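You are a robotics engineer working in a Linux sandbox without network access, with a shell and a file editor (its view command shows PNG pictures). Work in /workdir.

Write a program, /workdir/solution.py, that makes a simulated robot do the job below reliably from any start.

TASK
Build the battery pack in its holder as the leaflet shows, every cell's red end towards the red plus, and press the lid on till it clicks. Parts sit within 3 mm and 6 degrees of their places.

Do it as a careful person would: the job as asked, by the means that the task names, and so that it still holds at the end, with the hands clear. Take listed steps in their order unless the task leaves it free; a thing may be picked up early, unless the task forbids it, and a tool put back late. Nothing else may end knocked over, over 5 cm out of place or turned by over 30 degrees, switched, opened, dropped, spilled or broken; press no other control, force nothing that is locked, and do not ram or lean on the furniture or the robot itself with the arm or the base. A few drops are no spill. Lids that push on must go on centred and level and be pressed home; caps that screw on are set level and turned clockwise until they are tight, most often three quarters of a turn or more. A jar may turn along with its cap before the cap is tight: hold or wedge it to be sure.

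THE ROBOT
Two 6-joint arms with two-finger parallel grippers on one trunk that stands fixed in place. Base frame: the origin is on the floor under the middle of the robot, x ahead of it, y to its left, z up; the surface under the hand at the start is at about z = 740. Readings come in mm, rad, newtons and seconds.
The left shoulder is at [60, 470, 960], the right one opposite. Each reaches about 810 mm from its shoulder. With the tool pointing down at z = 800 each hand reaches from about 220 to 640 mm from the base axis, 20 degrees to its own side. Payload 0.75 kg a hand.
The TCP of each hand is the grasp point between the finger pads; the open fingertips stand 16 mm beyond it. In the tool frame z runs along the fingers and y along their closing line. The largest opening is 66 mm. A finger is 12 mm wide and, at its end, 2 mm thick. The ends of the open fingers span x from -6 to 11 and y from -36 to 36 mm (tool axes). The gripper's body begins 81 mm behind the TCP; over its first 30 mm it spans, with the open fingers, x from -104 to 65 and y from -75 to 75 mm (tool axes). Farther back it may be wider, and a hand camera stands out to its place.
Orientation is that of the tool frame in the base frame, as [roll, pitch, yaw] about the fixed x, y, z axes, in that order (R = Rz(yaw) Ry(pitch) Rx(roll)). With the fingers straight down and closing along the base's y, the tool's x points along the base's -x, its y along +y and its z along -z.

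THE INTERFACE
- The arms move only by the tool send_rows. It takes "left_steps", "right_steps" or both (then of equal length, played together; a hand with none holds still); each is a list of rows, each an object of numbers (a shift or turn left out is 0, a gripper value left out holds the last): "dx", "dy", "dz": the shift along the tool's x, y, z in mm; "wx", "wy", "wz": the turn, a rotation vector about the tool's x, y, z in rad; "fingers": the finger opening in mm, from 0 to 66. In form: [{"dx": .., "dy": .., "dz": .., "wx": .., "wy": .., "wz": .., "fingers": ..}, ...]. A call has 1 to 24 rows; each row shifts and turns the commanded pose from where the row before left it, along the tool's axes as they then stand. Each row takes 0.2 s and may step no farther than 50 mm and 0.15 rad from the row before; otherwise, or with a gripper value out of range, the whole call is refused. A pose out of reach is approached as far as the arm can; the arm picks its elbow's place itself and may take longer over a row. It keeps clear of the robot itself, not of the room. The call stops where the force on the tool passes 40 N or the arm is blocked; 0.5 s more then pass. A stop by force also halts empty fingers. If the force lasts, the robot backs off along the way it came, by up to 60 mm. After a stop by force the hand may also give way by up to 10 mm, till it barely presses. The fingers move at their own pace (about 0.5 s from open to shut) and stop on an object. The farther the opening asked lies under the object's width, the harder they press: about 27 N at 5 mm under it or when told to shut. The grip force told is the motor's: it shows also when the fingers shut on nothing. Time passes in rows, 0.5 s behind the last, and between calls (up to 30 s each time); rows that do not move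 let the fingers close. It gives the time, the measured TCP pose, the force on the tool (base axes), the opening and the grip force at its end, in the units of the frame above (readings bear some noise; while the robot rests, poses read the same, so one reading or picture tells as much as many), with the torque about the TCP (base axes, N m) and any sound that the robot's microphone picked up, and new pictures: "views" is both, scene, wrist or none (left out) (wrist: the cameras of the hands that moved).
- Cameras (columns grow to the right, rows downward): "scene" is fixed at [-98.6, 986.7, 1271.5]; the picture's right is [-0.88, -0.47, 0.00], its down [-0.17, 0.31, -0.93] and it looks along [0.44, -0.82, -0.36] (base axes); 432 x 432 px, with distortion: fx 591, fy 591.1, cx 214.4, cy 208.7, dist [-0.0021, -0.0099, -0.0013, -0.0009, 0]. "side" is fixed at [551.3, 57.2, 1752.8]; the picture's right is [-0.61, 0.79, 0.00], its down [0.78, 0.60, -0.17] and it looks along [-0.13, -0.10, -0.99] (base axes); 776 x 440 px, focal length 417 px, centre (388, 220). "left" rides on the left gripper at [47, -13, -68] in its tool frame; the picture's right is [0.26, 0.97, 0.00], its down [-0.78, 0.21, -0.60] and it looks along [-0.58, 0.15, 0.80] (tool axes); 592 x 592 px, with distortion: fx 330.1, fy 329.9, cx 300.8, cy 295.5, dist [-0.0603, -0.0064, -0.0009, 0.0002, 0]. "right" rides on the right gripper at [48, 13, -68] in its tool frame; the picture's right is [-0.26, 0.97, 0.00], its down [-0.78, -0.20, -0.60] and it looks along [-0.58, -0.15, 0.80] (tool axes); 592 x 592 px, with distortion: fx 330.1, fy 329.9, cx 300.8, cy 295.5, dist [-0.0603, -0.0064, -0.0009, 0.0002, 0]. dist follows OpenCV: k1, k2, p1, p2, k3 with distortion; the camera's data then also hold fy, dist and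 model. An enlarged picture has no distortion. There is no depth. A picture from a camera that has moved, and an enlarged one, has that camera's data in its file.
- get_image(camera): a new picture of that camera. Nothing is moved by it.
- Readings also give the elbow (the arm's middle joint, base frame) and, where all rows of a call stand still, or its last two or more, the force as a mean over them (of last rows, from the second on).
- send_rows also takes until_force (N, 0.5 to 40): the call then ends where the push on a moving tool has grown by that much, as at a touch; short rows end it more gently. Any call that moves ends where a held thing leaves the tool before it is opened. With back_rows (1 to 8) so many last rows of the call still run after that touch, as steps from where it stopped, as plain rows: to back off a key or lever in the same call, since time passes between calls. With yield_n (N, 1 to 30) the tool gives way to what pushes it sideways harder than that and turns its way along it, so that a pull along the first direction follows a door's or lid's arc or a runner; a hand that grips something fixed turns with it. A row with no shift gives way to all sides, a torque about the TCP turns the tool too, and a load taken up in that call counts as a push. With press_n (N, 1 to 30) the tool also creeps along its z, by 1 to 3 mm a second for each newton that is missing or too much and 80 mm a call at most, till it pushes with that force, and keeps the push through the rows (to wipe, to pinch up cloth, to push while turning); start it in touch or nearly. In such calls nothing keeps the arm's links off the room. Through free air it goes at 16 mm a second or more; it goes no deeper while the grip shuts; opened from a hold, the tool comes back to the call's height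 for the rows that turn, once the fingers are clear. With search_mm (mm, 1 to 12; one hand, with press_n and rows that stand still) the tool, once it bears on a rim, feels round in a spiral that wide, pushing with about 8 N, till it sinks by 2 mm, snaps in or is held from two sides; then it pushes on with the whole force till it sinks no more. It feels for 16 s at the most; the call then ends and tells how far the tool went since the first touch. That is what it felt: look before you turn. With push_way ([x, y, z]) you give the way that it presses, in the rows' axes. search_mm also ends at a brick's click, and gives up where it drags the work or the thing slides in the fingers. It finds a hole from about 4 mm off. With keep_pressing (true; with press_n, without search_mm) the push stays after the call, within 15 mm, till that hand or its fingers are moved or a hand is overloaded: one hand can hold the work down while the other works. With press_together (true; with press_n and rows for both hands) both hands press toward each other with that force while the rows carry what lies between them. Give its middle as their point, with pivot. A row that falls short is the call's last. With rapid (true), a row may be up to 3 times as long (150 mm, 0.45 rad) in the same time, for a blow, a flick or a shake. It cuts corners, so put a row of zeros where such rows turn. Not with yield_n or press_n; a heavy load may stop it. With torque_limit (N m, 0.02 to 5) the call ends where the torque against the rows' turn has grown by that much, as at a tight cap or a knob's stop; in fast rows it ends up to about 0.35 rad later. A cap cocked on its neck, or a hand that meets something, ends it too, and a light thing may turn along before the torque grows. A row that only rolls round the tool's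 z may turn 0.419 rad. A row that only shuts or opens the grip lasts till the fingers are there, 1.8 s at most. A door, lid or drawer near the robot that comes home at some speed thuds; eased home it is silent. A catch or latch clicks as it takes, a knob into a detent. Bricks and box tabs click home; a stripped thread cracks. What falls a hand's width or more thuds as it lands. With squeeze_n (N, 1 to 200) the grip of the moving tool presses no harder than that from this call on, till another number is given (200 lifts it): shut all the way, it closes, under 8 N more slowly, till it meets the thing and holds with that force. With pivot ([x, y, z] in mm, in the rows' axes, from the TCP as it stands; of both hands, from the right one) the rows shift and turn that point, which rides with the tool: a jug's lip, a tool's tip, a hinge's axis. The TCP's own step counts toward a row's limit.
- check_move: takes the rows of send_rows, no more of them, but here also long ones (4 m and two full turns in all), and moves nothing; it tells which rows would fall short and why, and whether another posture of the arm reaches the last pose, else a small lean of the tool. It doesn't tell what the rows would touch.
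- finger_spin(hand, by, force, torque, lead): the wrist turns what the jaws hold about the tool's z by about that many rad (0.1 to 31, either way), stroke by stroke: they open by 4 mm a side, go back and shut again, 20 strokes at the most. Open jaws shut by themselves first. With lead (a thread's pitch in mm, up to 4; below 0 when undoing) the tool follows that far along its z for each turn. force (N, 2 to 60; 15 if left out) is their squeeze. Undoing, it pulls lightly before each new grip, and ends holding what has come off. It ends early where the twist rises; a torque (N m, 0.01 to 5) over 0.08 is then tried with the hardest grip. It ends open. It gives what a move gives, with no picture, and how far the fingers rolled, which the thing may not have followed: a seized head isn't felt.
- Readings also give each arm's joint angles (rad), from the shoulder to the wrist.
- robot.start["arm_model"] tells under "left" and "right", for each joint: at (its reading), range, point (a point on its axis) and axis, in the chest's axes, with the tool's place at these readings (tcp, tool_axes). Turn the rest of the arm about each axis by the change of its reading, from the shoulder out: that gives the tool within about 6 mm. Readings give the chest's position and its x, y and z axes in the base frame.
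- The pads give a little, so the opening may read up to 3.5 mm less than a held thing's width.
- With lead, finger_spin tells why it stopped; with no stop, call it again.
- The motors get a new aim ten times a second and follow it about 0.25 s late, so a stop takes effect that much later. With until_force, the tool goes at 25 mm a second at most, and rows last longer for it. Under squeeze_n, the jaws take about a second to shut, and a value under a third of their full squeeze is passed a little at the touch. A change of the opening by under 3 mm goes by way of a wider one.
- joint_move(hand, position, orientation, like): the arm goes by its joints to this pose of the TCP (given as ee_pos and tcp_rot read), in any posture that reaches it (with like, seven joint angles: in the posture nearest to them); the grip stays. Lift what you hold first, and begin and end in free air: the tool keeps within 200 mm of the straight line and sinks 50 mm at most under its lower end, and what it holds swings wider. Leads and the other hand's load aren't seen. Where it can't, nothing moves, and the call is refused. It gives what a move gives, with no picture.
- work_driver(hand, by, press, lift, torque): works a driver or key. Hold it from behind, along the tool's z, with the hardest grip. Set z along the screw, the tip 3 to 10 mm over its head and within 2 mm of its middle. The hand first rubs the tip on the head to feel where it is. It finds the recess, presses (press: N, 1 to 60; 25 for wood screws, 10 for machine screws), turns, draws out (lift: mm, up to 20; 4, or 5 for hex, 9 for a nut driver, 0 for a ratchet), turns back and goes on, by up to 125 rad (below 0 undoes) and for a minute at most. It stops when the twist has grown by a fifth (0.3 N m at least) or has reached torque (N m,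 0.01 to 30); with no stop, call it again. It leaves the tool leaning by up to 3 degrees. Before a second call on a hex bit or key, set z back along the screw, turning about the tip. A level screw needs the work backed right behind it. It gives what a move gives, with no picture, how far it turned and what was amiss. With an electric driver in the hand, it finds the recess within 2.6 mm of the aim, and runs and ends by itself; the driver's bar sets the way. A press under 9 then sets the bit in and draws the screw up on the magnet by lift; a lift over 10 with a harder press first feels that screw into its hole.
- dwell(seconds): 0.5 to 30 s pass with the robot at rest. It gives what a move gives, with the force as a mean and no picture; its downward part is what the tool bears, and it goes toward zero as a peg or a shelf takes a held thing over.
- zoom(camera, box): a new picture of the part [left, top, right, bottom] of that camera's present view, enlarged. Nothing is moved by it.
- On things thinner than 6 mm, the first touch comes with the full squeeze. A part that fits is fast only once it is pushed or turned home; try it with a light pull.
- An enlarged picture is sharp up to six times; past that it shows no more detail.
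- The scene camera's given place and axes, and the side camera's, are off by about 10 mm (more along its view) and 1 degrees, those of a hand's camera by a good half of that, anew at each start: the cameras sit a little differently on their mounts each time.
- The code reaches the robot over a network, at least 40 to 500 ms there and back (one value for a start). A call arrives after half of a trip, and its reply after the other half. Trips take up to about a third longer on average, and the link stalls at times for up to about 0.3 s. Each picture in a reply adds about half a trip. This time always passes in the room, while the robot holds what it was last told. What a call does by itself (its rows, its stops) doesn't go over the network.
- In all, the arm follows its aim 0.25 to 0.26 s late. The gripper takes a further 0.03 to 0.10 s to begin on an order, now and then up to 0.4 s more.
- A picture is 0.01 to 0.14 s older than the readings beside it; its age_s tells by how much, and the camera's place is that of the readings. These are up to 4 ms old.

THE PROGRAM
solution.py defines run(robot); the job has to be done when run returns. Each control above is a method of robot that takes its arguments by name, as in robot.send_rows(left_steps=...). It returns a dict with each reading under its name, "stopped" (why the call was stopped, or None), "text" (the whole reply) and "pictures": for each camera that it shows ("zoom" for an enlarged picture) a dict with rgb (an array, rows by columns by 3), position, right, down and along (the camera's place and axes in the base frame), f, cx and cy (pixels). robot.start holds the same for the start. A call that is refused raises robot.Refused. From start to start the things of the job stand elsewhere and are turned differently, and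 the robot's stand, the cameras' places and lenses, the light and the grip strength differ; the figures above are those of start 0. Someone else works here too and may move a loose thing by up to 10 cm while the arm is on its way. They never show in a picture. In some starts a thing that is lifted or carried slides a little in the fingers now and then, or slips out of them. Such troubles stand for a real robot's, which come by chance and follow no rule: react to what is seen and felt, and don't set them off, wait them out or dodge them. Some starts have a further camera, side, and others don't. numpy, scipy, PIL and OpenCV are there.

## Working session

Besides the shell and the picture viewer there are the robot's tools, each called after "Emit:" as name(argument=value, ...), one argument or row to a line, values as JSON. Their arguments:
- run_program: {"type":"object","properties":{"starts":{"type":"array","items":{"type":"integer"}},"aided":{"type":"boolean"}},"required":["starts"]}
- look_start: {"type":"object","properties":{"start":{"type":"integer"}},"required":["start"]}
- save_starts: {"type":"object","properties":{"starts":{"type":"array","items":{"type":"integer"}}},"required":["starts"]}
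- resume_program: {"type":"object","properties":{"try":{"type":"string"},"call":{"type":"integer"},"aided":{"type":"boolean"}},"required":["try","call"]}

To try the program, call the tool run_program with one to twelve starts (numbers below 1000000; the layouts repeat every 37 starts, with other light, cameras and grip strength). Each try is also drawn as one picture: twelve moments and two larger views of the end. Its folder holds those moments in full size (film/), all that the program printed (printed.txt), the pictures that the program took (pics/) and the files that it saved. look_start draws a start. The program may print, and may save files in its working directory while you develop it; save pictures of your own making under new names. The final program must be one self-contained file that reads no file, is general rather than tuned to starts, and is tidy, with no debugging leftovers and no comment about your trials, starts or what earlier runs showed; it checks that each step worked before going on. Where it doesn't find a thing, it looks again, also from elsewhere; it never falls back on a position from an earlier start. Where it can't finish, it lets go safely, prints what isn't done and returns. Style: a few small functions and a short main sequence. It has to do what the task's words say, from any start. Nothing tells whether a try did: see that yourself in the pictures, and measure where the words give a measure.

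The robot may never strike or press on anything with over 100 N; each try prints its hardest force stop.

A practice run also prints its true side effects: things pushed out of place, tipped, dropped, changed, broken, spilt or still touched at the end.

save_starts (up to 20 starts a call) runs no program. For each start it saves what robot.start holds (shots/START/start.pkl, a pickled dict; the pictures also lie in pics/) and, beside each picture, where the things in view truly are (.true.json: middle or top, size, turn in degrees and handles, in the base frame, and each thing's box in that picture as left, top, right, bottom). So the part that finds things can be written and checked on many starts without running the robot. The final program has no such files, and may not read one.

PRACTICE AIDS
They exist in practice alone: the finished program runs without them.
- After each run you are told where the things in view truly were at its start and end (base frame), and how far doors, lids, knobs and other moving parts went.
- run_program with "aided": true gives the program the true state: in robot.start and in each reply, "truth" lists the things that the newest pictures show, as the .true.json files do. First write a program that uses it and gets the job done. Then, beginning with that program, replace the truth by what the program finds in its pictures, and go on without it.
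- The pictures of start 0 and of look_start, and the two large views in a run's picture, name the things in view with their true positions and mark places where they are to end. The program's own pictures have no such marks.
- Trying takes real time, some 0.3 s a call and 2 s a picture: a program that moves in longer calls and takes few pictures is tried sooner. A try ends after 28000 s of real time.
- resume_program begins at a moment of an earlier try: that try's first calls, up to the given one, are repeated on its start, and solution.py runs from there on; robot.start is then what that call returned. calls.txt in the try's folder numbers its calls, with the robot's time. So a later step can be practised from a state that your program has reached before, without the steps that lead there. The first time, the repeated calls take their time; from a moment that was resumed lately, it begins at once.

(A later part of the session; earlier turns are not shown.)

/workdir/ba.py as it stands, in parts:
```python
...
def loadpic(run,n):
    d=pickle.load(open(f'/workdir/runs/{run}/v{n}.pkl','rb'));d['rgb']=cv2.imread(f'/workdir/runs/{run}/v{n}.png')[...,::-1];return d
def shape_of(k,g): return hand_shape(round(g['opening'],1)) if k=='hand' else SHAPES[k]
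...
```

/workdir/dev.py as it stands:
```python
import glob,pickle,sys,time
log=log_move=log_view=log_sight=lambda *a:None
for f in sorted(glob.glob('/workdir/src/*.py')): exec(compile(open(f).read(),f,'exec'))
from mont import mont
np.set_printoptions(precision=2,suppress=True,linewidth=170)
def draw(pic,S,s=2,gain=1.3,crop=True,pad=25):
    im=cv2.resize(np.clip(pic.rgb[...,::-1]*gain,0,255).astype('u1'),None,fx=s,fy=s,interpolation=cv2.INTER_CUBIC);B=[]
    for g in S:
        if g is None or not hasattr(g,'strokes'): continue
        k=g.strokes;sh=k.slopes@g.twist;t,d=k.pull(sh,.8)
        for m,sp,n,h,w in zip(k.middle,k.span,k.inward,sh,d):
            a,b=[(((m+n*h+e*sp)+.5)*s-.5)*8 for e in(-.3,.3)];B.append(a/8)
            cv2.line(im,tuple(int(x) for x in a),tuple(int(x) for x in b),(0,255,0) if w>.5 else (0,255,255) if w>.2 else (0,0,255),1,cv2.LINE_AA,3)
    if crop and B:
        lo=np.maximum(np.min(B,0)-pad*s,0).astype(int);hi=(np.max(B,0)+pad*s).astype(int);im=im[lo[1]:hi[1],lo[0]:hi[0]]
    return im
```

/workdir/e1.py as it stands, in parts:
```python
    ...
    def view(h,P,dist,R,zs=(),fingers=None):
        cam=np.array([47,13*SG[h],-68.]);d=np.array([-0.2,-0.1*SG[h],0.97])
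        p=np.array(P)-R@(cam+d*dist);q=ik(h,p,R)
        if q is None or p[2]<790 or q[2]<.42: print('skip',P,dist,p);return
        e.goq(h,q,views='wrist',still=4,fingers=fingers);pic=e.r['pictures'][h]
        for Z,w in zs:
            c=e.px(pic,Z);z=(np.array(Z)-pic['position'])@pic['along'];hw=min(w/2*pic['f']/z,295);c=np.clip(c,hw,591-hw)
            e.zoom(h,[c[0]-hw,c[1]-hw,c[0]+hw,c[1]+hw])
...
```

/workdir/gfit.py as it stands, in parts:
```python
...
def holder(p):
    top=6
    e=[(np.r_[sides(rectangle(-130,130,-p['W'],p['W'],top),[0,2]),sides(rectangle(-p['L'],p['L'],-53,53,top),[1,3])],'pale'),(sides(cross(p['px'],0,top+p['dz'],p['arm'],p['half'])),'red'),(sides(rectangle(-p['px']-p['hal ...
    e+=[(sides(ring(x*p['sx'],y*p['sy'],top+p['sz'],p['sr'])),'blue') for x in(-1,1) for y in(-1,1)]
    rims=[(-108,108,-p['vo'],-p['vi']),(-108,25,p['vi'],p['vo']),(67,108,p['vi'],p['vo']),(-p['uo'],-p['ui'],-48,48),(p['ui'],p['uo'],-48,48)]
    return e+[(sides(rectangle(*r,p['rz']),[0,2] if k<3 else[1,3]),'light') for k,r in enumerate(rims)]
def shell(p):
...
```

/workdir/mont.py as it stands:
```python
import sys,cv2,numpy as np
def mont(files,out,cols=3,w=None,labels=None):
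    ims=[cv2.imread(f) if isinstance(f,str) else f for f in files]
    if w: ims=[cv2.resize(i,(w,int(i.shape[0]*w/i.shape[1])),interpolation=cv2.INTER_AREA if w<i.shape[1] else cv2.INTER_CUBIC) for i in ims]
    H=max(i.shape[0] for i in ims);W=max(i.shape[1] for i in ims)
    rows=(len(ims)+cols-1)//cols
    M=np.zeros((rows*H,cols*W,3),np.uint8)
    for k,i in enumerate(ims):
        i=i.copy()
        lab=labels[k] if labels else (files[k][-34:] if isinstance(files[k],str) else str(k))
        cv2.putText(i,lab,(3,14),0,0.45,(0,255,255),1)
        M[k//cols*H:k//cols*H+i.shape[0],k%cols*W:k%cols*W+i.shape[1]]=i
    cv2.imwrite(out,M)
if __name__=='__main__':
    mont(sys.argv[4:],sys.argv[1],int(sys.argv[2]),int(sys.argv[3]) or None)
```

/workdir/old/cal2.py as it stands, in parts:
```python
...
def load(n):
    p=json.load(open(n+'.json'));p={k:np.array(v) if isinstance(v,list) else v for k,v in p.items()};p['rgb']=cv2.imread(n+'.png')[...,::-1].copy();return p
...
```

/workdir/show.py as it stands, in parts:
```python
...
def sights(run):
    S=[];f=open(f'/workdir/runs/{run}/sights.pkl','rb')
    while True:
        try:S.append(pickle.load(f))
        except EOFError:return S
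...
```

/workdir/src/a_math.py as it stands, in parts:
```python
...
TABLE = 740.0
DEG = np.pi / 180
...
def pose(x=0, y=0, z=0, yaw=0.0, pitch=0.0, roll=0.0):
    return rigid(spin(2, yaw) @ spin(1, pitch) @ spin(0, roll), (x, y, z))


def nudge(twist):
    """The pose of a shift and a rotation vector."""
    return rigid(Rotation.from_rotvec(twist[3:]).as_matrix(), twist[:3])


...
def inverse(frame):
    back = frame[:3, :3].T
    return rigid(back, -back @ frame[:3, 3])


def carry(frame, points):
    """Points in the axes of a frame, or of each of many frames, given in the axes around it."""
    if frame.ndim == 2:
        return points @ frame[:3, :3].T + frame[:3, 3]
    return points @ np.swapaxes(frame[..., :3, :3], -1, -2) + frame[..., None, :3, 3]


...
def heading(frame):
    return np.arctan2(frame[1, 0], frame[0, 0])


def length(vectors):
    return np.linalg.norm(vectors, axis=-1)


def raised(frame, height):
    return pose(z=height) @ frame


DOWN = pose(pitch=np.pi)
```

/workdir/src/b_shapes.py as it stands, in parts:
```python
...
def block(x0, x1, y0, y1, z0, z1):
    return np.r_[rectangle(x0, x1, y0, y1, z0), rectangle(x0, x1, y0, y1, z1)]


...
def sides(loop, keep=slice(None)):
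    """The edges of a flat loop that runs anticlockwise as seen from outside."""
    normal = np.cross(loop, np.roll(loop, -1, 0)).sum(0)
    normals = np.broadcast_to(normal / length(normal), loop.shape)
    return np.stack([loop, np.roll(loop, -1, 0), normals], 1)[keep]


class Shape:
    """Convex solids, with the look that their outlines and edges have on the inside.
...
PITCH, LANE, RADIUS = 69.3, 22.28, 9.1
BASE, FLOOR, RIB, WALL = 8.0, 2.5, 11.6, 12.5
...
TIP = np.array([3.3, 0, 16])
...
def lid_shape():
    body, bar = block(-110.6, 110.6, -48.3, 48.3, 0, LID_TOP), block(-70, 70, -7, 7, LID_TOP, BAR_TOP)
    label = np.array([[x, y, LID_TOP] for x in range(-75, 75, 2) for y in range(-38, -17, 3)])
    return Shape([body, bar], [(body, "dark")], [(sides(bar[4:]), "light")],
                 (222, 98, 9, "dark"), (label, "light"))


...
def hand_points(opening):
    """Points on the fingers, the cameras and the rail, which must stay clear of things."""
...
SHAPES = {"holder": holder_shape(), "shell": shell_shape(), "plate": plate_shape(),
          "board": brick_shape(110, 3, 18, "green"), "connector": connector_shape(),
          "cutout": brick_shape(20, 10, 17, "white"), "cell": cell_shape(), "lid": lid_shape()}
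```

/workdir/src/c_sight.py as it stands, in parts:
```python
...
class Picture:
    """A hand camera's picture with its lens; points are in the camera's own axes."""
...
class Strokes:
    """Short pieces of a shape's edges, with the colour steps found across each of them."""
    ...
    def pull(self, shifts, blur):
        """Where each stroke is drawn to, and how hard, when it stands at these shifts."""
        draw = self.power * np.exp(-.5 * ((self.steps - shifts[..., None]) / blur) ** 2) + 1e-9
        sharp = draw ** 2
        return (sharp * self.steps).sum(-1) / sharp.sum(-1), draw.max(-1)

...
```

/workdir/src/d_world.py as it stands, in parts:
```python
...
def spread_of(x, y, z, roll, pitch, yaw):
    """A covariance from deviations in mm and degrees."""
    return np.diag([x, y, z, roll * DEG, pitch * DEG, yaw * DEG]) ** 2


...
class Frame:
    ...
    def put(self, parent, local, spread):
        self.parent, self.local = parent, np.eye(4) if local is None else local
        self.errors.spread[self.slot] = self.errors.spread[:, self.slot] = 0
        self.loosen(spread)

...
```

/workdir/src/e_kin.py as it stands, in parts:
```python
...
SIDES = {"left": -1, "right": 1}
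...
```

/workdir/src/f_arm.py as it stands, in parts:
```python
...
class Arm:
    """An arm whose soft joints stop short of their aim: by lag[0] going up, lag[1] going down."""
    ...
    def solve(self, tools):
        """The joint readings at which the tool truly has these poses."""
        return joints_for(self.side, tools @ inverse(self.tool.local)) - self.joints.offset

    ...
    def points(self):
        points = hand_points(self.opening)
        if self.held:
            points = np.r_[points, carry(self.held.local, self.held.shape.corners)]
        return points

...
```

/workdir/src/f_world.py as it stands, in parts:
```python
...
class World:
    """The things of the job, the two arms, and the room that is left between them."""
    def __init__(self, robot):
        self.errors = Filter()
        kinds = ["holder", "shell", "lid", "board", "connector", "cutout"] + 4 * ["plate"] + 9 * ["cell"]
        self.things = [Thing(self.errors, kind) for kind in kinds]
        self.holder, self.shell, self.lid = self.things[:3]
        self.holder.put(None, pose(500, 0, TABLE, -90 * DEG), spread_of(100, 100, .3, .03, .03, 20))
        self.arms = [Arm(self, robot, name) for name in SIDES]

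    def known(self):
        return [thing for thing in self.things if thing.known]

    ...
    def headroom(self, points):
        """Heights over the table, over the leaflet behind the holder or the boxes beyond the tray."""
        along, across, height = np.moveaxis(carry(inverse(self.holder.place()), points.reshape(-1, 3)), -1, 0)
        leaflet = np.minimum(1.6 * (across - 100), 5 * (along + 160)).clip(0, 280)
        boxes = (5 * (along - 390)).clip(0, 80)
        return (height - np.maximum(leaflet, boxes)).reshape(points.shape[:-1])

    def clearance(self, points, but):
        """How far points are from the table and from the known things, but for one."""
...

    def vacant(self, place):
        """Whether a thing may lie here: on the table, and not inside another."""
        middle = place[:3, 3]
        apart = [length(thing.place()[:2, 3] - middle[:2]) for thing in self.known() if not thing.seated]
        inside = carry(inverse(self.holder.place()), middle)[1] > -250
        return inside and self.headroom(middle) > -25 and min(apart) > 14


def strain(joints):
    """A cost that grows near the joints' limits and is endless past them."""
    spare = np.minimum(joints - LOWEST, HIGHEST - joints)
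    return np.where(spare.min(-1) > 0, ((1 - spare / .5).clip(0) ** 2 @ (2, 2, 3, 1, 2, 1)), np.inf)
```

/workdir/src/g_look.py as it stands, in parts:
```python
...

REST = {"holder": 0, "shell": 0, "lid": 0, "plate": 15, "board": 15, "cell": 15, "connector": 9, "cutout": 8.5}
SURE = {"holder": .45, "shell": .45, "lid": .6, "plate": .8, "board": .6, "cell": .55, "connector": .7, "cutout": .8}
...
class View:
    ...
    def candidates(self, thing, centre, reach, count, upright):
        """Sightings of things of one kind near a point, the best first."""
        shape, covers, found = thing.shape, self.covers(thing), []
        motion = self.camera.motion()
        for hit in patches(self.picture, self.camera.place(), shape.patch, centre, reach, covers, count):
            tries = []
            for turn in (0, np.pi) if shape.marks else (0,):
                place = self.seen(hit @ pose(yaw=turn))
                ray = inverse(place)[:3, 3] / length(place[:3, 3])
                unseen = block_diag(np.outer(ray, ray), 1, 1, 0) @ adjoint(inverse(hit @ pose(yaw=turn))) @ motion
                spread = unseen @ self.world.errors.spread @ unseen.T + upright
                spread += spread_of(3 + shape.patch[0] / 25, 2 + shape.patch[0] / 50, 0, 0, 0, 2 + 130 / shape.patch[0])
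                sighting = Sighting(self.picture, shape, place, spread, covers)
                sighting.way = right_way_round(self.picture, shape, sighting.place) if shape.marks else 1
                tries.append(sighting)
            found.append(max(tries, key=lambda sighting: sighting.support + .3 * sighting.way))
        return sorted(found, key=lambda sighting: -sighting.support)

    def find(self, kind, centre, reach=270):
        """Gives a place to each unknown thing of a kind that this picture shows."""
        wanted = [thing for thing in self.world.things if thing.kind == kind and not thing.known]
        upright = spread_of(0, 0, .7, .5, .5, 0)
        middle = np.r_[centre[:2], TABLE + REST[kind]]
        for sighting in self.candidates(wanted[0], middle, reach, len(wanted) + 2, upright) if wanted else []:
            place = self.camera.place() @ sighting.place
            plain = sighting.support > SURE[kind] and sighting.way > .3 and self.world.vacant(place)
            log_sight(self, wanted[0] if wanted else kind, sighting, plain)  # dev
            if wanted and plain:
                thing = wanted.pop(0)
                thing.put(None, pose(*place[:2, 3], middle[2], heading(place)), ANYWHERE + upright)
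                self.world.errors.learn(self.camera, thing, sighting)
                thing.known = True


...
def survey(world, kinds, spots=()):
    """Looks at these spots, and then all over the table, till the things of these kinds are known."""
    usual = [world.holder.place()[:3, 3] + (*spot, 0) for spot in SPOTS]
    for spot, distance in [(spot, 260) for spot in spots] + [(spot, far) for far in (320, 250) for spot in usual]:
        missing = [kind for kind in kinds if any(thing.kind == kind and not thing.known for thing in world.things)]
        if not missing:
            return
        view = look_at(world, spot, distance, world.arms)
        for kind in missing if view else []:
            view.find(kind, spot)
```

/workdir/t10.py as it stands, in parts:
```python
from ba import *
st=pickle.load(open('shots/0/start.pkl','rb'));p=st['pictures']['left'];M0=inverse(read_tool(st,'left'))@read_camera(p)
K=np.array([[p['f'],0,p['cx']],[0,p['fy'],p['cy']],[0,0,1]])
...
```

View /workdir/tmp/m.png

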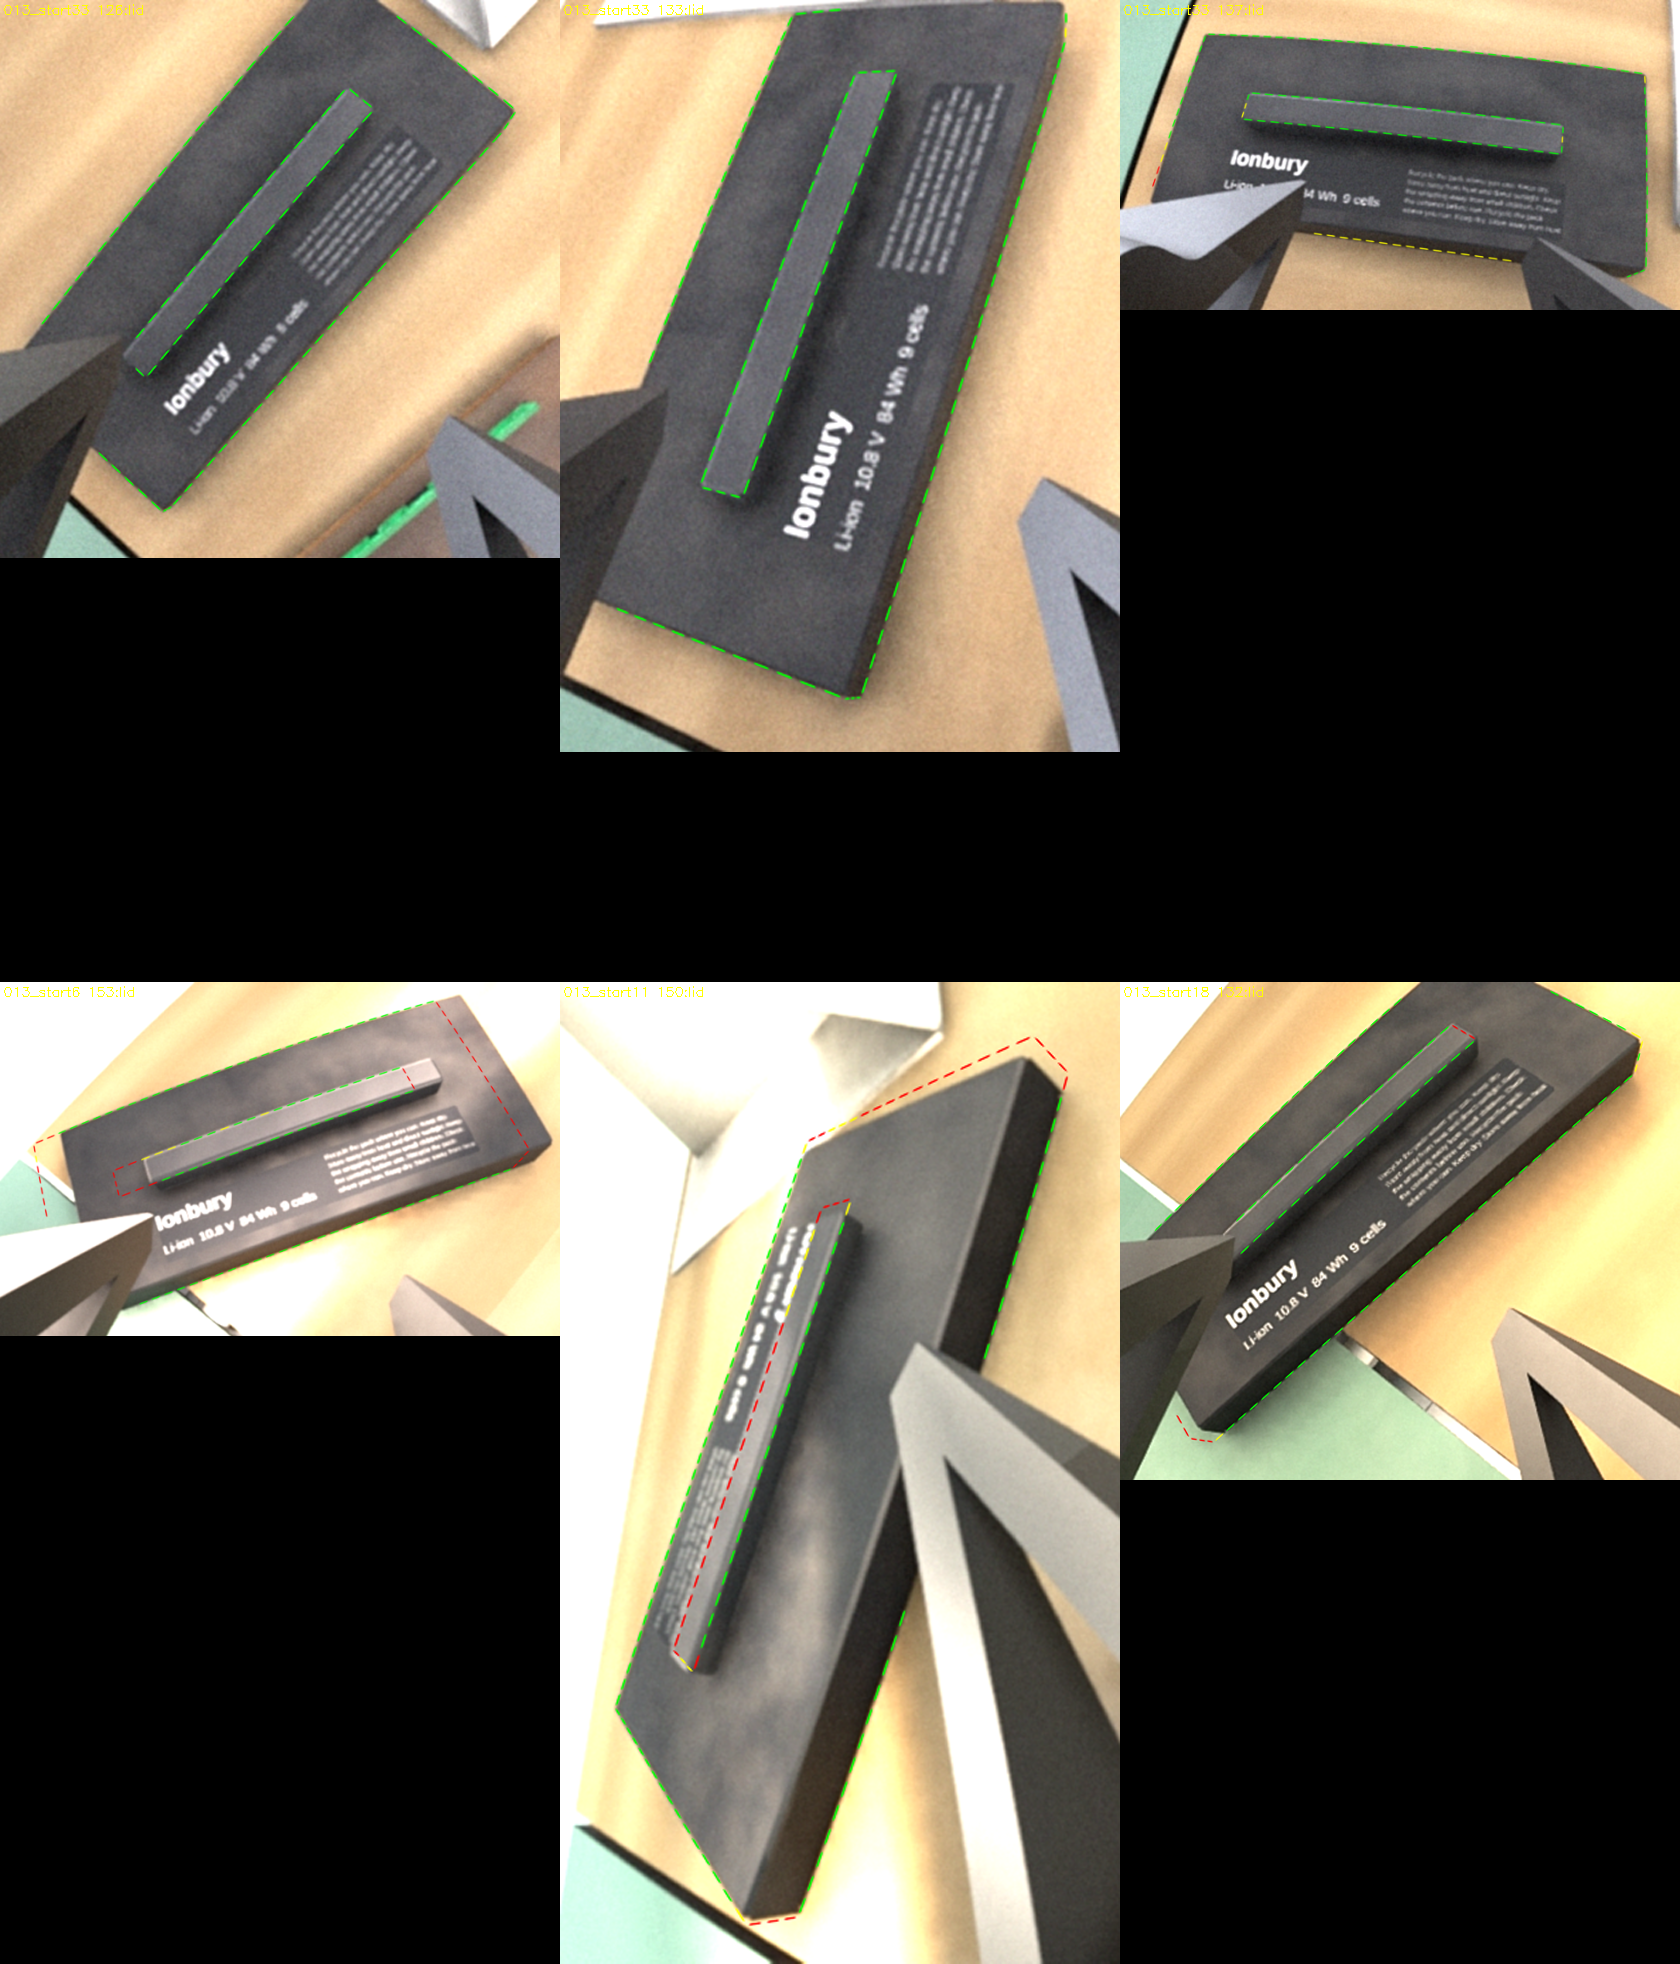

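```bash
cd /workdir && cat > lfit.py <<'E'
from ba import *
def make(p):
    L,W,H,l,w,h,y0,z0=p
    body,bar=block(-L,L,-W,W,0,H),block(-l,l,y0-w,y0+w,H,h)
    return Shape([body,bar],[(body,'dark')],[(sides(bar[4:]),'light')])
p=np.array([110.6,48.3,15.5,70,7,24.5,0,0.]);p0=p.copy()
runs={'013_start33':(726.6,183.8,-89.6),'013_start18':(715.5,422.2,-101.3),'013_start11':(687,185,65.8),'013_start6':(761.5+6.6,354.6+11.1,-120.8)}
V=[];P=[]
for i,(r,(x,y,a)) in enumerate(runs.items()):
    P.append(pose(x,y,740,a*DEG))
    for g in sights(r):
        if g['kind']=='lid' and len(g['lines'])>60 and np.linalg.norm((g['camera']@g['place'])[:2,3]-(x,y))<30:
            cov=[(shape_of(k,g),q.astype(float),m) for k,q,m in g['args'][2]]
            V.append([i,Picture(loadpic(r,g['n'])),inverse(g['camera']),cov,np.zeros(6),r,g['n']])
print(len(V))
n=8;N=n+6*len(P)+6*len(V);Sv=np.linalg.inv(spread_of(.8,.8,.8,.15,.15,.15));Sp=np.linalg.inv(spread_of(20,20,1.5,.3,.3,5));dP=np.zeros((len(P),6))
for blur in (6,5,4,4,3,3,2,2,1.3,1,.8,.8,.8):
    sh=make(p);H=np.zeros((N,N));b=np.zeros(N);H[:n,:n]=np.eye(n)*.02;b[:n]=(p0-p)*.02;sup=[]
    for i in range(len(P)): s=slice(n+6*i,n+6*i+6);H[s,s]+=Sp;b[s]-=Sp@dP[i]
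    for j,(i,pic,C,cov,d,r,nn) in enumerate(V):
        s=slice(n+6*len(P)+6*j,n+6*len(P)+6*j+6);H[s,s]+=Sv;b[s]-=Sv@d
        k=Strokes(pic,sh,C@P[i]@nudge(dP[i]+d),cov,spread_of(.6*blur,.6*blur,0,0,0,0))
        J=np.zeros((len(k.points),N));bar=k.looks=='light';x,y,z=k.points.T;sl=k.slopes
        J[:,0]=~bar*x/p[0]*sl[:,0];J[:,1]=~bar*y/p[1]*sl[:,1];J[:,2]=~bar*z/p[2]*sl[:,2]
        J[:,3]=bar*x/p[3]*sl[:,0];J[:,4]=bar*(y-p[6])/p[4]*sl[:,1];J[:,5]=bar*sl[:,2];J[:,6]=bar*sl[:,1]
        J[:,s]=sl;J[:,n+6*i:n+6*i+6]=sl
        tg,w=k.pull(0*k.size,blur);sup.append(w@k.size/k.size.sum());w=w*k.size/blur**2
        H+=J.T@(J*w[:,None]);b+=J.T@(w*tg)
    d=np.linalg.solve(H,b);p+=d[:n];dP+=d[n:n+6*len(P)].reshape(-1,6)
    for j in range(len(V)): V[j][4]=V[j][4]+d[n+6*len(P)+6*j:][:6]
    print(p,np.mean(sup))
print(np.sqrt(np.diag(np.linalg.inv(H)))[:n]);print(dP/[1,1,1,DEG,DEG,DEG])
for v,s in zip(V,sup): print(v[5],v[6],round(s,2),v[4]/[1,1,1,DEG,DEG,DEG])
E
python lfit.py
```

```text
19
[110.78  48.2   17.01  69.65   7.04  27.15   0.12   0.  ] 0.8114282230905201
[110.67  48.    17.33  69.48   6.83  27.7    0.16   0.  ] 0.8945610618699081
[110.59  47.89  17.42  69.39   6.77  27.8    0.16   0.  ] 0.8973604851748306
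[110.59  47.89  17.41  69.38   6.76  27.81   0.16   0.  ] 0.8984574357761074
[110.56  47.84  17.42  69.38   6.77  27.79   0.17   0.  ] 0.8915841169880704
[110.55  47.84  17.42  69.38   6.77  27.77   0.17   0.  ] 0.8936149397143074
[110.54  47.83  17.37  69.38   6.83  27.66   0.17   0.  ] 0.8803912073028147
[110.53  47.82  17.35  69.4    6.86  27.59   0.17   0.  ] 0.8849723852400215
[110.56  47.84  17.25  69.42   6.88  27.42   0.21   0.  ] 0.8651889487682898
[110.57  47.84  17.19  69.44   6.89  27.26   0.25   0.  ] 0.8532561483310289
[110.57  47.84  17.15  69.46   6.89  27.12   0.3    0.  ] 0.8388322310028515
[110.57  47.84  17.14  69.48   6.89  27.02   0.34   0.  ] 0.8425838696097986
[110.56  47.83  17.14  69.5    6.89  26.96   0.37   0.  ] 0.8432972011037778
[0.24 0.11 0.21 0.18 0.03 0.16 0.06 7.07]
[[-0.06  0.89 -1.02 -0.06 -0.3  -0.07]
 [-0.38 -0.07  2.17  0.05 -0.09 -0.06]
 [ 0.21  0.34 -1.1   0.11  0.22 -0.17]
 [-7.32  0.24  1.23  0.08  0.04  0.01]]
013_start33 66 0.95 [-0.58 -0.27  0.18 -0.03  0.02 -0.09]
013_start33 126 0.95 [ 0.    0.74 -0.41 -0.    0.01 -0.02]
013_start33 130 0.93 [ 0.03  0.23 -0.13  0.05 -0.07  0.12]
013_start33 133 0.94 [ 0.28 -0.07  0.04 -0.06 -0.01  0.03]
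013_start33 137 0.95 [ 0.26 -0.63  0.03  0.02 -0.01 -0.04]
013_start18 62 0.92 [-0.48 -1.08 -0.15 -0.04  0.    0.06]
013_start18 70 0.85 [ 0.69 -0.9   0.4  -0.1  -0.05  0.15]
013_start18 115 0.95 [ 0.1   0.39  0.09 -0.04  0.05 -0.06]
013_start18 126 0.94 [-0.65  1.07 -0.11 -0.05  0.02 -0.09]
013_start18 130 0.84 [ 0.21 -0.22  0.08 -0.11 -0.08 -0.  ]
013_start18 132 0.94 [-0.43  0.36  0.38  0.24  0.1  -0.03]
013_start18 135 0.89 [ 0.56  0.38 -0.08  0.11 -0.07 -0.03]
013_start11 146 0.85 [ 0.01 -0.77  0.17  0.26 -0.01 -0.06]
013_start11 150 0.76 [-0.01  0.77 -0.48 -0.23  0.06  0.06]
013_start6 100 0.57 [ 0.16 -0.3  -0.35 -0.06 -0.01 -0.02]
013_start6 146 0.59 [-0.21 -0.54 -0.29 -0.07 -0.02  0.03]
013_start6 150 0.8 [ 0.31 -0.01  0.23  0.04 -0.    0.02]
013_start6 153 0.66 [ 0.15  0.21  0.52  0.14 -0.02  0.01]
013_start6 157 0.74 [-0.41  0.64  0.23 -0.03  0.07 -0.03]
```

```bash
cd /workdir && sed -i 's/^LID_TOP, BAR_TOP = .*/LID_TOP, BAR_TOP = 17.3, 27.4/; s/block(-110.6, 110.6, -48.3, 48.3, 0, LID_TOP), block(-70, 70, -7, 7, LID_TOP, BAR_TOP)/block(-110.5, 110.5, -47.8, 47.8, 0, LID_TOP), block(-69.4, 69.4, -6.9, 6.9, LID_TOP, BAR_TOP)/' src/b_shapes.py && for r in 013_start6 013_start11 013_start18 013_start33; do echo $r; grep -E "(see|NOT) plate" runs/$r/log.txt | grep "way 1.0" | awk '{print $1,$2,$4,$7,$8,$9,$13}' | head -14 | tr '\n' ';'; echo; done; python show.py s=1 cols=3 w=520 013_start33 116 119 122
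```

```text
013_start6
[54] see 0.93/12 (360.2 111.2 755.0 81.2);[54] see 0.91/12 (339.2 114.7 755.0 81.0);[54] see 0.90/13 (365.8 9.4 755.0 81.0);[54] NOT 0.76/13 (359.6 -29.9 755.0 81.0);[54] NOT 0.76/12 (383.4 122.4 755.0 81.1);[54] NOT 0.48/13 (434.5 -23.1 755.0 90.2);[58] see 0.87/14 (425.6 326.6 755.1 9.5);[58] see 0.86/14 (439.0 247.4 755.0 9.6);[58] see 0.86/14 (432.2 287.0 755.0 9.6);
013_start11
[59] see 0.83/14 (319.7 -70.1 755.0 91.3);[59] NOT 0.78/12 (300.2 -121.9 755.0 91.0);[59] NOT 0.70/14 (277.9 -62.9 755.0 91.4);[59] NOT 0.67/13 (278.8 -103.6 755.0 91.1);[59] NOT 0.52/8 (465.7 -275.0 755.0 92.8);[59] NOT 0.46/8 (428.8 -277.9 755.0 94.8);[61] see 0.96/14 (361.3 126.6 755.1 172.0);[61] see 0.96/14 (378.0 246.0 755.0 171.9);[61] see 0.96/14 (372.5 206.1 755.0 172.1);[61] see 0.95/14 (366.9 166.2 755.0 172.0);[61] NOT 0.77/12 (343.1 -47.6 755.0 91.2);
013_start18
[55] see 0.91/13 (390.7 59.3 755.0 97.3);[55] see 0.88/11 (342.4 99.6 755.0 97.4);[55] see 0.88/10 (354.5 168.8 755.0 97.8);[55] see 0.87/14 (351.0 33.9 755.0 97.6);[55] NOT 0.80/9 (461.3 309.5 755.0 172.4);[55] NOT 0.64/9 (373.1 190.9 755.0 98.0);
013_start33
[59] NOT 0.78/8 (540.6 156.3 755.0 174.7);[59] NOT 0.71/14 (378.4 -124.1 755.0 65.9);[59] NOT 0.71/10 (563.3 -250.2 755.0 89.4);[59] NOT 0.69/13 (423.6 -75.3 755.0 66.3);[59] NOT 0.55/9 (459.8 5.7 755.0 64.7);[59] NOT 0.50/12 (204.0 -29.5 755.0 146.3);[62] see 0.92/12 (547.6 236.9 755.0 174.2);[62] see 0.92/13 (543.5 197.1 755.0 174.1);[62] see 0.90/13 (539.4 157.3 755.0 174.2);[62] see 0.86/12 (551.5 276.7 755.0 174.2);[62] NOT 0.54/12 (601.9 230.2 754.9 84.0);[62] NOT 0.52/12 (435.1 323.1 754.9 -0.5);
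```

```bash
cd /workdir && python - <<'E'
import re
p='src/f_world.py';s=open(p).read()
a=s.index('    def vacant');b=s.index('def strain')
s=s[:a]+'''    def vacant(self, place, margin):
        """Whether a thing may lie here: on the table, and not inside another."""
        middle = place[:3, 3]
        on_table = carry(inverse(self.holder.place()), middle)[1] > -250 and self.headroom(middle) > -25
        return on_table and min(thing.distance(middle) for thing in self.known()) > margin


'''+s[b:]
s=s.replace('''        self.arms = [Arm(self, robot, name) for name in SIDES]
''','''        for thing in self.things[1:]:
            thing.local = self.holder.local
        self.arms = [Arm(self, robot, name) for name in SIDES]
        self.stands = []
''')
open(p,'w').write(s)
p='src/d_world.py';s=open(p).read()
s+='''
    def distance(self, point):
        """How far a point is from the thing, as seen from above."""
        local = carry(inverse(self.place()), point)
        return length((local - local.clip(self.shape.low, self.shape.high))[:2])
'''
open(p,'w').write(s)
p='src/g_look.py';s=open(p).read()
s=s.replace('''            plain = sighting.support > SURE[kind] and sighting.way > .3 and self.world.vacant(place)
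''','''            plain = sighting.support > SURE[kind] and sighting.way > .3
            plain = plain and self.world.vacant(place, 15 if kind == "plate" else 5)
''')
s=s.replace('''                thing = wanted.pop(0)
''','''                thing = wanted.pop(0)
                if not thing.shape.marks and np.cos(heading(place) - heading(thing.place())) < 0:
                    place, sighting = place @ pose(yaw=np.pi), sighting.turned()
''')
open(p,'w').write(s)
E
python - <<'E'
p='/workdir/src/g_look.py';s=open(p).read()
s=s.replace('''                if not thing.shape.marks and np.cos(heading(place) - heading(thing.place())) < 0:
                    place, sighting = place @ pose(yaw=np.pi), sighting.turned()
''','')
s=s.replace('''            for turn in (0, np.pi) if shape.marks else (0,):
''','''            nearest = np.pi * (np.cos(heading(hit) - heading(thing.place())) < 0)
            for turn in (0, np.pi) if shape.marks else (nearest,):
''')
s=s.replace('''        for kind in missing if view else []:
            view.find(kind, spot)
''','''        for kind in missing if view else []:
            if world.shell.known or kind == "shell":
                view.find(kind, spot)
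''')
s=s.replace('''REST = {"holder": 0, "shell": 0, "lid": 0, "plate": 15, "board": 15, "cell": 15, "connector": 9, "cutout": 8.5}''','''REST = {"shell": 0, "lid": 0, "board": 15, "plate": 15, "cell": 15, "connector": 9, "cutout": 8.5}''')
open(p,'w').write(s)
E
cat > src/h_plan.py <<'E'

# ---------------------------------------------------------------- planning

class Grips:
    """The ways to hold a kind of part, as tool poses in its axes with a cost for each.

    The fingers close across a width about the line y = middle and reach down
    to a height, up to a shift along the part. The hand may lean by the pitch of
    a grip, and may roll about a pivot height: the part then turns with the pads.
    """

    def __init__(self, kind, width, low, shift, roll, pivot, middle=0.0):
        self.width, poses, costs = width, [], []
        for face, pitch, share in itertools.product((0, np.pi), np.arange(-35, 43, 7) * DEG, np.linspace(-1, 1, 5)):
            tool = pose(share * shift, 0, low + 5.1 * abs(np.sin(pitch)), pitch=pitch) @ DOWN @ pose(*-TIP)
            end = carry(inverse(tool), SHAPES[kind].high * (-1, 0, 1))
            unseen = end[0] > 47 + .05 * (end[2] + 68) or end[0] < 14
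            poses.append(pose(y=middle, yaw=face) @ tool)
            costs.append((pitch / DEG - 10) ** 2 / 800 + share ** 2 + unseen)
        self.poses, self.costs = np.array(poses), np.array(costs)
        self.rolls = []
        for share in (0, -.5, .5, -1, 1):
            rise = width / 2 * abs(np.sin(share * roll * DEG)) * (kind != "cell")
            turn = pose(0, middle, pivot + rise, roll=share * roll * DEG) @ pose(0, -middle, -pivot)
            self.rolls.append((turn, 3 * share ** 2))


GRIPS = {"shell": Grips("shell", 24.5, 4.5, 20, 8, 8, -LANE / 2), "lid": Grips("lid", 13.8, 19, 50, 12, 22),
         "plate": Grips("plate", 2, 2.3, 18, 6, -5), "board": Grips("board", 3, 1.3, 42, 8, -5),
         "connector": Grips("connector", 18, 2.3, 6, 16, -6), "cutout": Grips("cutout", 10, 2.3, 2, 16, -6),
         "cell": Grips("cell", 18.2, -5, 16, 16, 0)}
RELAY = 5.0


def endings(kind):
    """The poses about its seat in which a part may be let go, with a cost for each."""
    rolls = GRIPS[kind].rolls[:1] if kind in ("shell", "lid") else GRIPS[kind].rolls
    turns = (0, np.pi) if kind in ("plate", "connector", "cutout") else (0,)
    drops = (5.5, 7.5, 9.5) if kind == "cell" else (0,)
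    return [(pose(z=drop, yaw=turn) @ roll, cost + .4 * (drop - drops[0]))
            for roll, cost in rolls for turn in turns for drop in drops]


def ease(arm, thing, place, options, grips, spread):
    """For each grip, the least cost of holding a part at a place, and the option that has it."""
    shifts, costs = (np.array(column) for column in zip(*options))
    tools = (place @ shifts)[:, None] @ grips
    costs = costs[:, None] + strain(arm.solve(tools)) + .2 * strain(arm.solve(raised(tools, 35)))
    reached = costs < np.inf
    gaps = arm.world.clearance(carry(tools[reached], hand_points(GRIPS[thing.kind].width + spread)), thing)
    gaps = np.minimum(gaps[:, :44].min(1), (gaps[:, 44:].min(1) - 4) / 6)
    costs[reached] += np.where(gaps > -3, 3 * (1 - gaps).clip(0) ** 2, np.inf)
    return costs.min(0), shifts[costs.argmin(0)]


def stopovers(world, thing):
    """Poses in front of the holder where a part can be put down, with a cost for each."""
    places, costs = [], []
    for back, y in itertools.product((125, 150, 175), range(-75, 76, 25)):
        spot = np.array([world.holder.place()[0, 3] - back, y, TABLE - thing.shape.low[2]])
        gaps = [other.distance(spot) for other in world.known() if other is not thing]
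        gaps += [length((stand - spot)[:2]) - 45 for stand in world.stands]
        room = min(gaps) - thing.shape.high[0]
        for yaw in range(0, 360, 20):
            places.append(pose(*spot, yaw * DEG))
            costs.append(max(0, (30 - room) / 10) ** 2)
    return np.array(places), np.array(costs)


def plan(world, thing, seat, relay):
    """The best (cost, arm, grip, stopover) to bring a part to its seat; no stopover if it goes straight."""
    grips, ways = GRIPS[thing.kind], []
    stops, crowding = stopovers(world, thing)
    takes, onward = {}, np.inf
    for arm in world.arms:
        taking, rolls = ease(arm, thing, thing.place(), grips.rolls, grips.poses, 8)
        setting = ease(arm, thing, seat.place(), endings(thing.kind), grips.poses, 3)[0]
        between_ = strain(arm.solve(stops[:, None] @ grips.poses)) + grips.costs
        takes[arm] = taking + between_, rolls @ grips.poses
        onward = np.minimum(onward, (between_ + setting).min(1))
        direct = taking + setting + grips.costs
        ways.append((direct.min(), arm, takes[arm][1][direct.argmin()], None))
    for arm, (taking, tools) in takes.items():
        total = taking + (onward + crowding + relay)[:, None]
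        stop, grip = np.unravel_index(total.argmin(), total.shape)
        ways.append((total.min(), arm, tools[grip], stops[stop]))
    return min(ways, key=lambda way: way[0])
E
cat > tplan.py <<'E'
from dev import *
exec(open('src/i_seat.py').read()) if 0 else None
class R: start=pickle.load(open('shots/0/start.pkl','rb'))
class Seat:
    def __init__(s,base,local): s.base,s.local=base,local
    def place(s): return s.base.place()@s.local
SE=[('plate',pose(u*PITCH,-LANE/2,11.5,np.pi/2)) for u in(-1.5,-.5,.5,1.5)]+[('board',pose(-40.2,33.45,11.5)),('connector',pose(46.3,33.4,11.5)),('cutout',pose(88.45,33.4,11))]+[('cell',pose(u*PITCH,v*LANE,11.6)) for v in(.5,-.5,-1.5) for u in(-1,0,1)]
for hx,hy in [(553,y) for y in(-110,-60,-30,0,30,60,90)]+[(453,0)]:
    w=World(R);w.holder.local=pose(hx,hy,740,-90*DEG);w.holder.known=True;w.shell.put(w.holder,pose(z=BASE),0);out=[]
    T=list(w.things);t0=time.time()
    for kind,loc in [('shell',None)]+SE+[('lid',pose(z=7))]:
        t=next(t for t in T if t.kind==kind);T.remove(t);P=w.shell.place() if loc is None else w.shell.place()@loc
        c=[(ease(a,t,P,endings(kind),GRIPS[kind].poses,3)[0]+GRIPS[kind].costs).min() for a in w.arms]
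        out.append('%s%.0f%s'%(kind[:2],min(c),'LR'[int(np.argmin(c))]))
        if loc is not None: t.put(w.shell,loc,0)
        t.known=True
    print(hx,hy,' '.join(out),round(time.time()-t0,1))
E
python tplan.py
```

```text
553 -110 sh2R pl4R pl1R pl0R pl0R bo5R co2R cu1R ce4R ce3R ce2R ce3R ce2R ce1R ce3R ce1R ce1R li2R 1.2
553 -60 sh3R pl2L pl3R pl1R pl0R bo7R co2R cu2R ce6L ce4R ce2R ce4L ce3R ce2R ce4L ce2R ce1R li3R 0.9
553 -30 sh4R pl1L pl4L pl1R pl0R bo9L co3R cu2R ce4L ce5R ce3R ce3L ce4R ce2R ce3L ce3R ce2R li4R 0.7
553 0 sh6L pl1L pl2L pl2R pl1R bo6L co5R cu3R ce3L ce6L ce3R ce3L ce5L ce3R ce2L ce4L ce2R li5L 0.7
553 30 sh4L pl0L pl1L pl4R pl1R bo5L co7R cu5R ce3L ce5L ce4R ce2L ce4L ce3R ce2L ce3L ce3R li4L 0.7
553 60 sh3L pl0L pl1L pl3L pl2R bo3L co8L cu10R ce2L ce4L ce6R ce2L ce3L ce4R ce1L ce2L ce4R li3L 0.7
553 90 sh3L pl0L pl1L pl2L pl3R bo3L co7L cu13L ce2L ce3L ce6L ce1L ce2L ce4L ce1L ce2L ce3L li2L 1.0
453 0 sh2L pl0L pl1L pl1R pl0R bo1L co1R cu0R ce1L ce2L ce1R ce1L ce2L ce1R ce1L ce1L ce1R li2L 2.5
```

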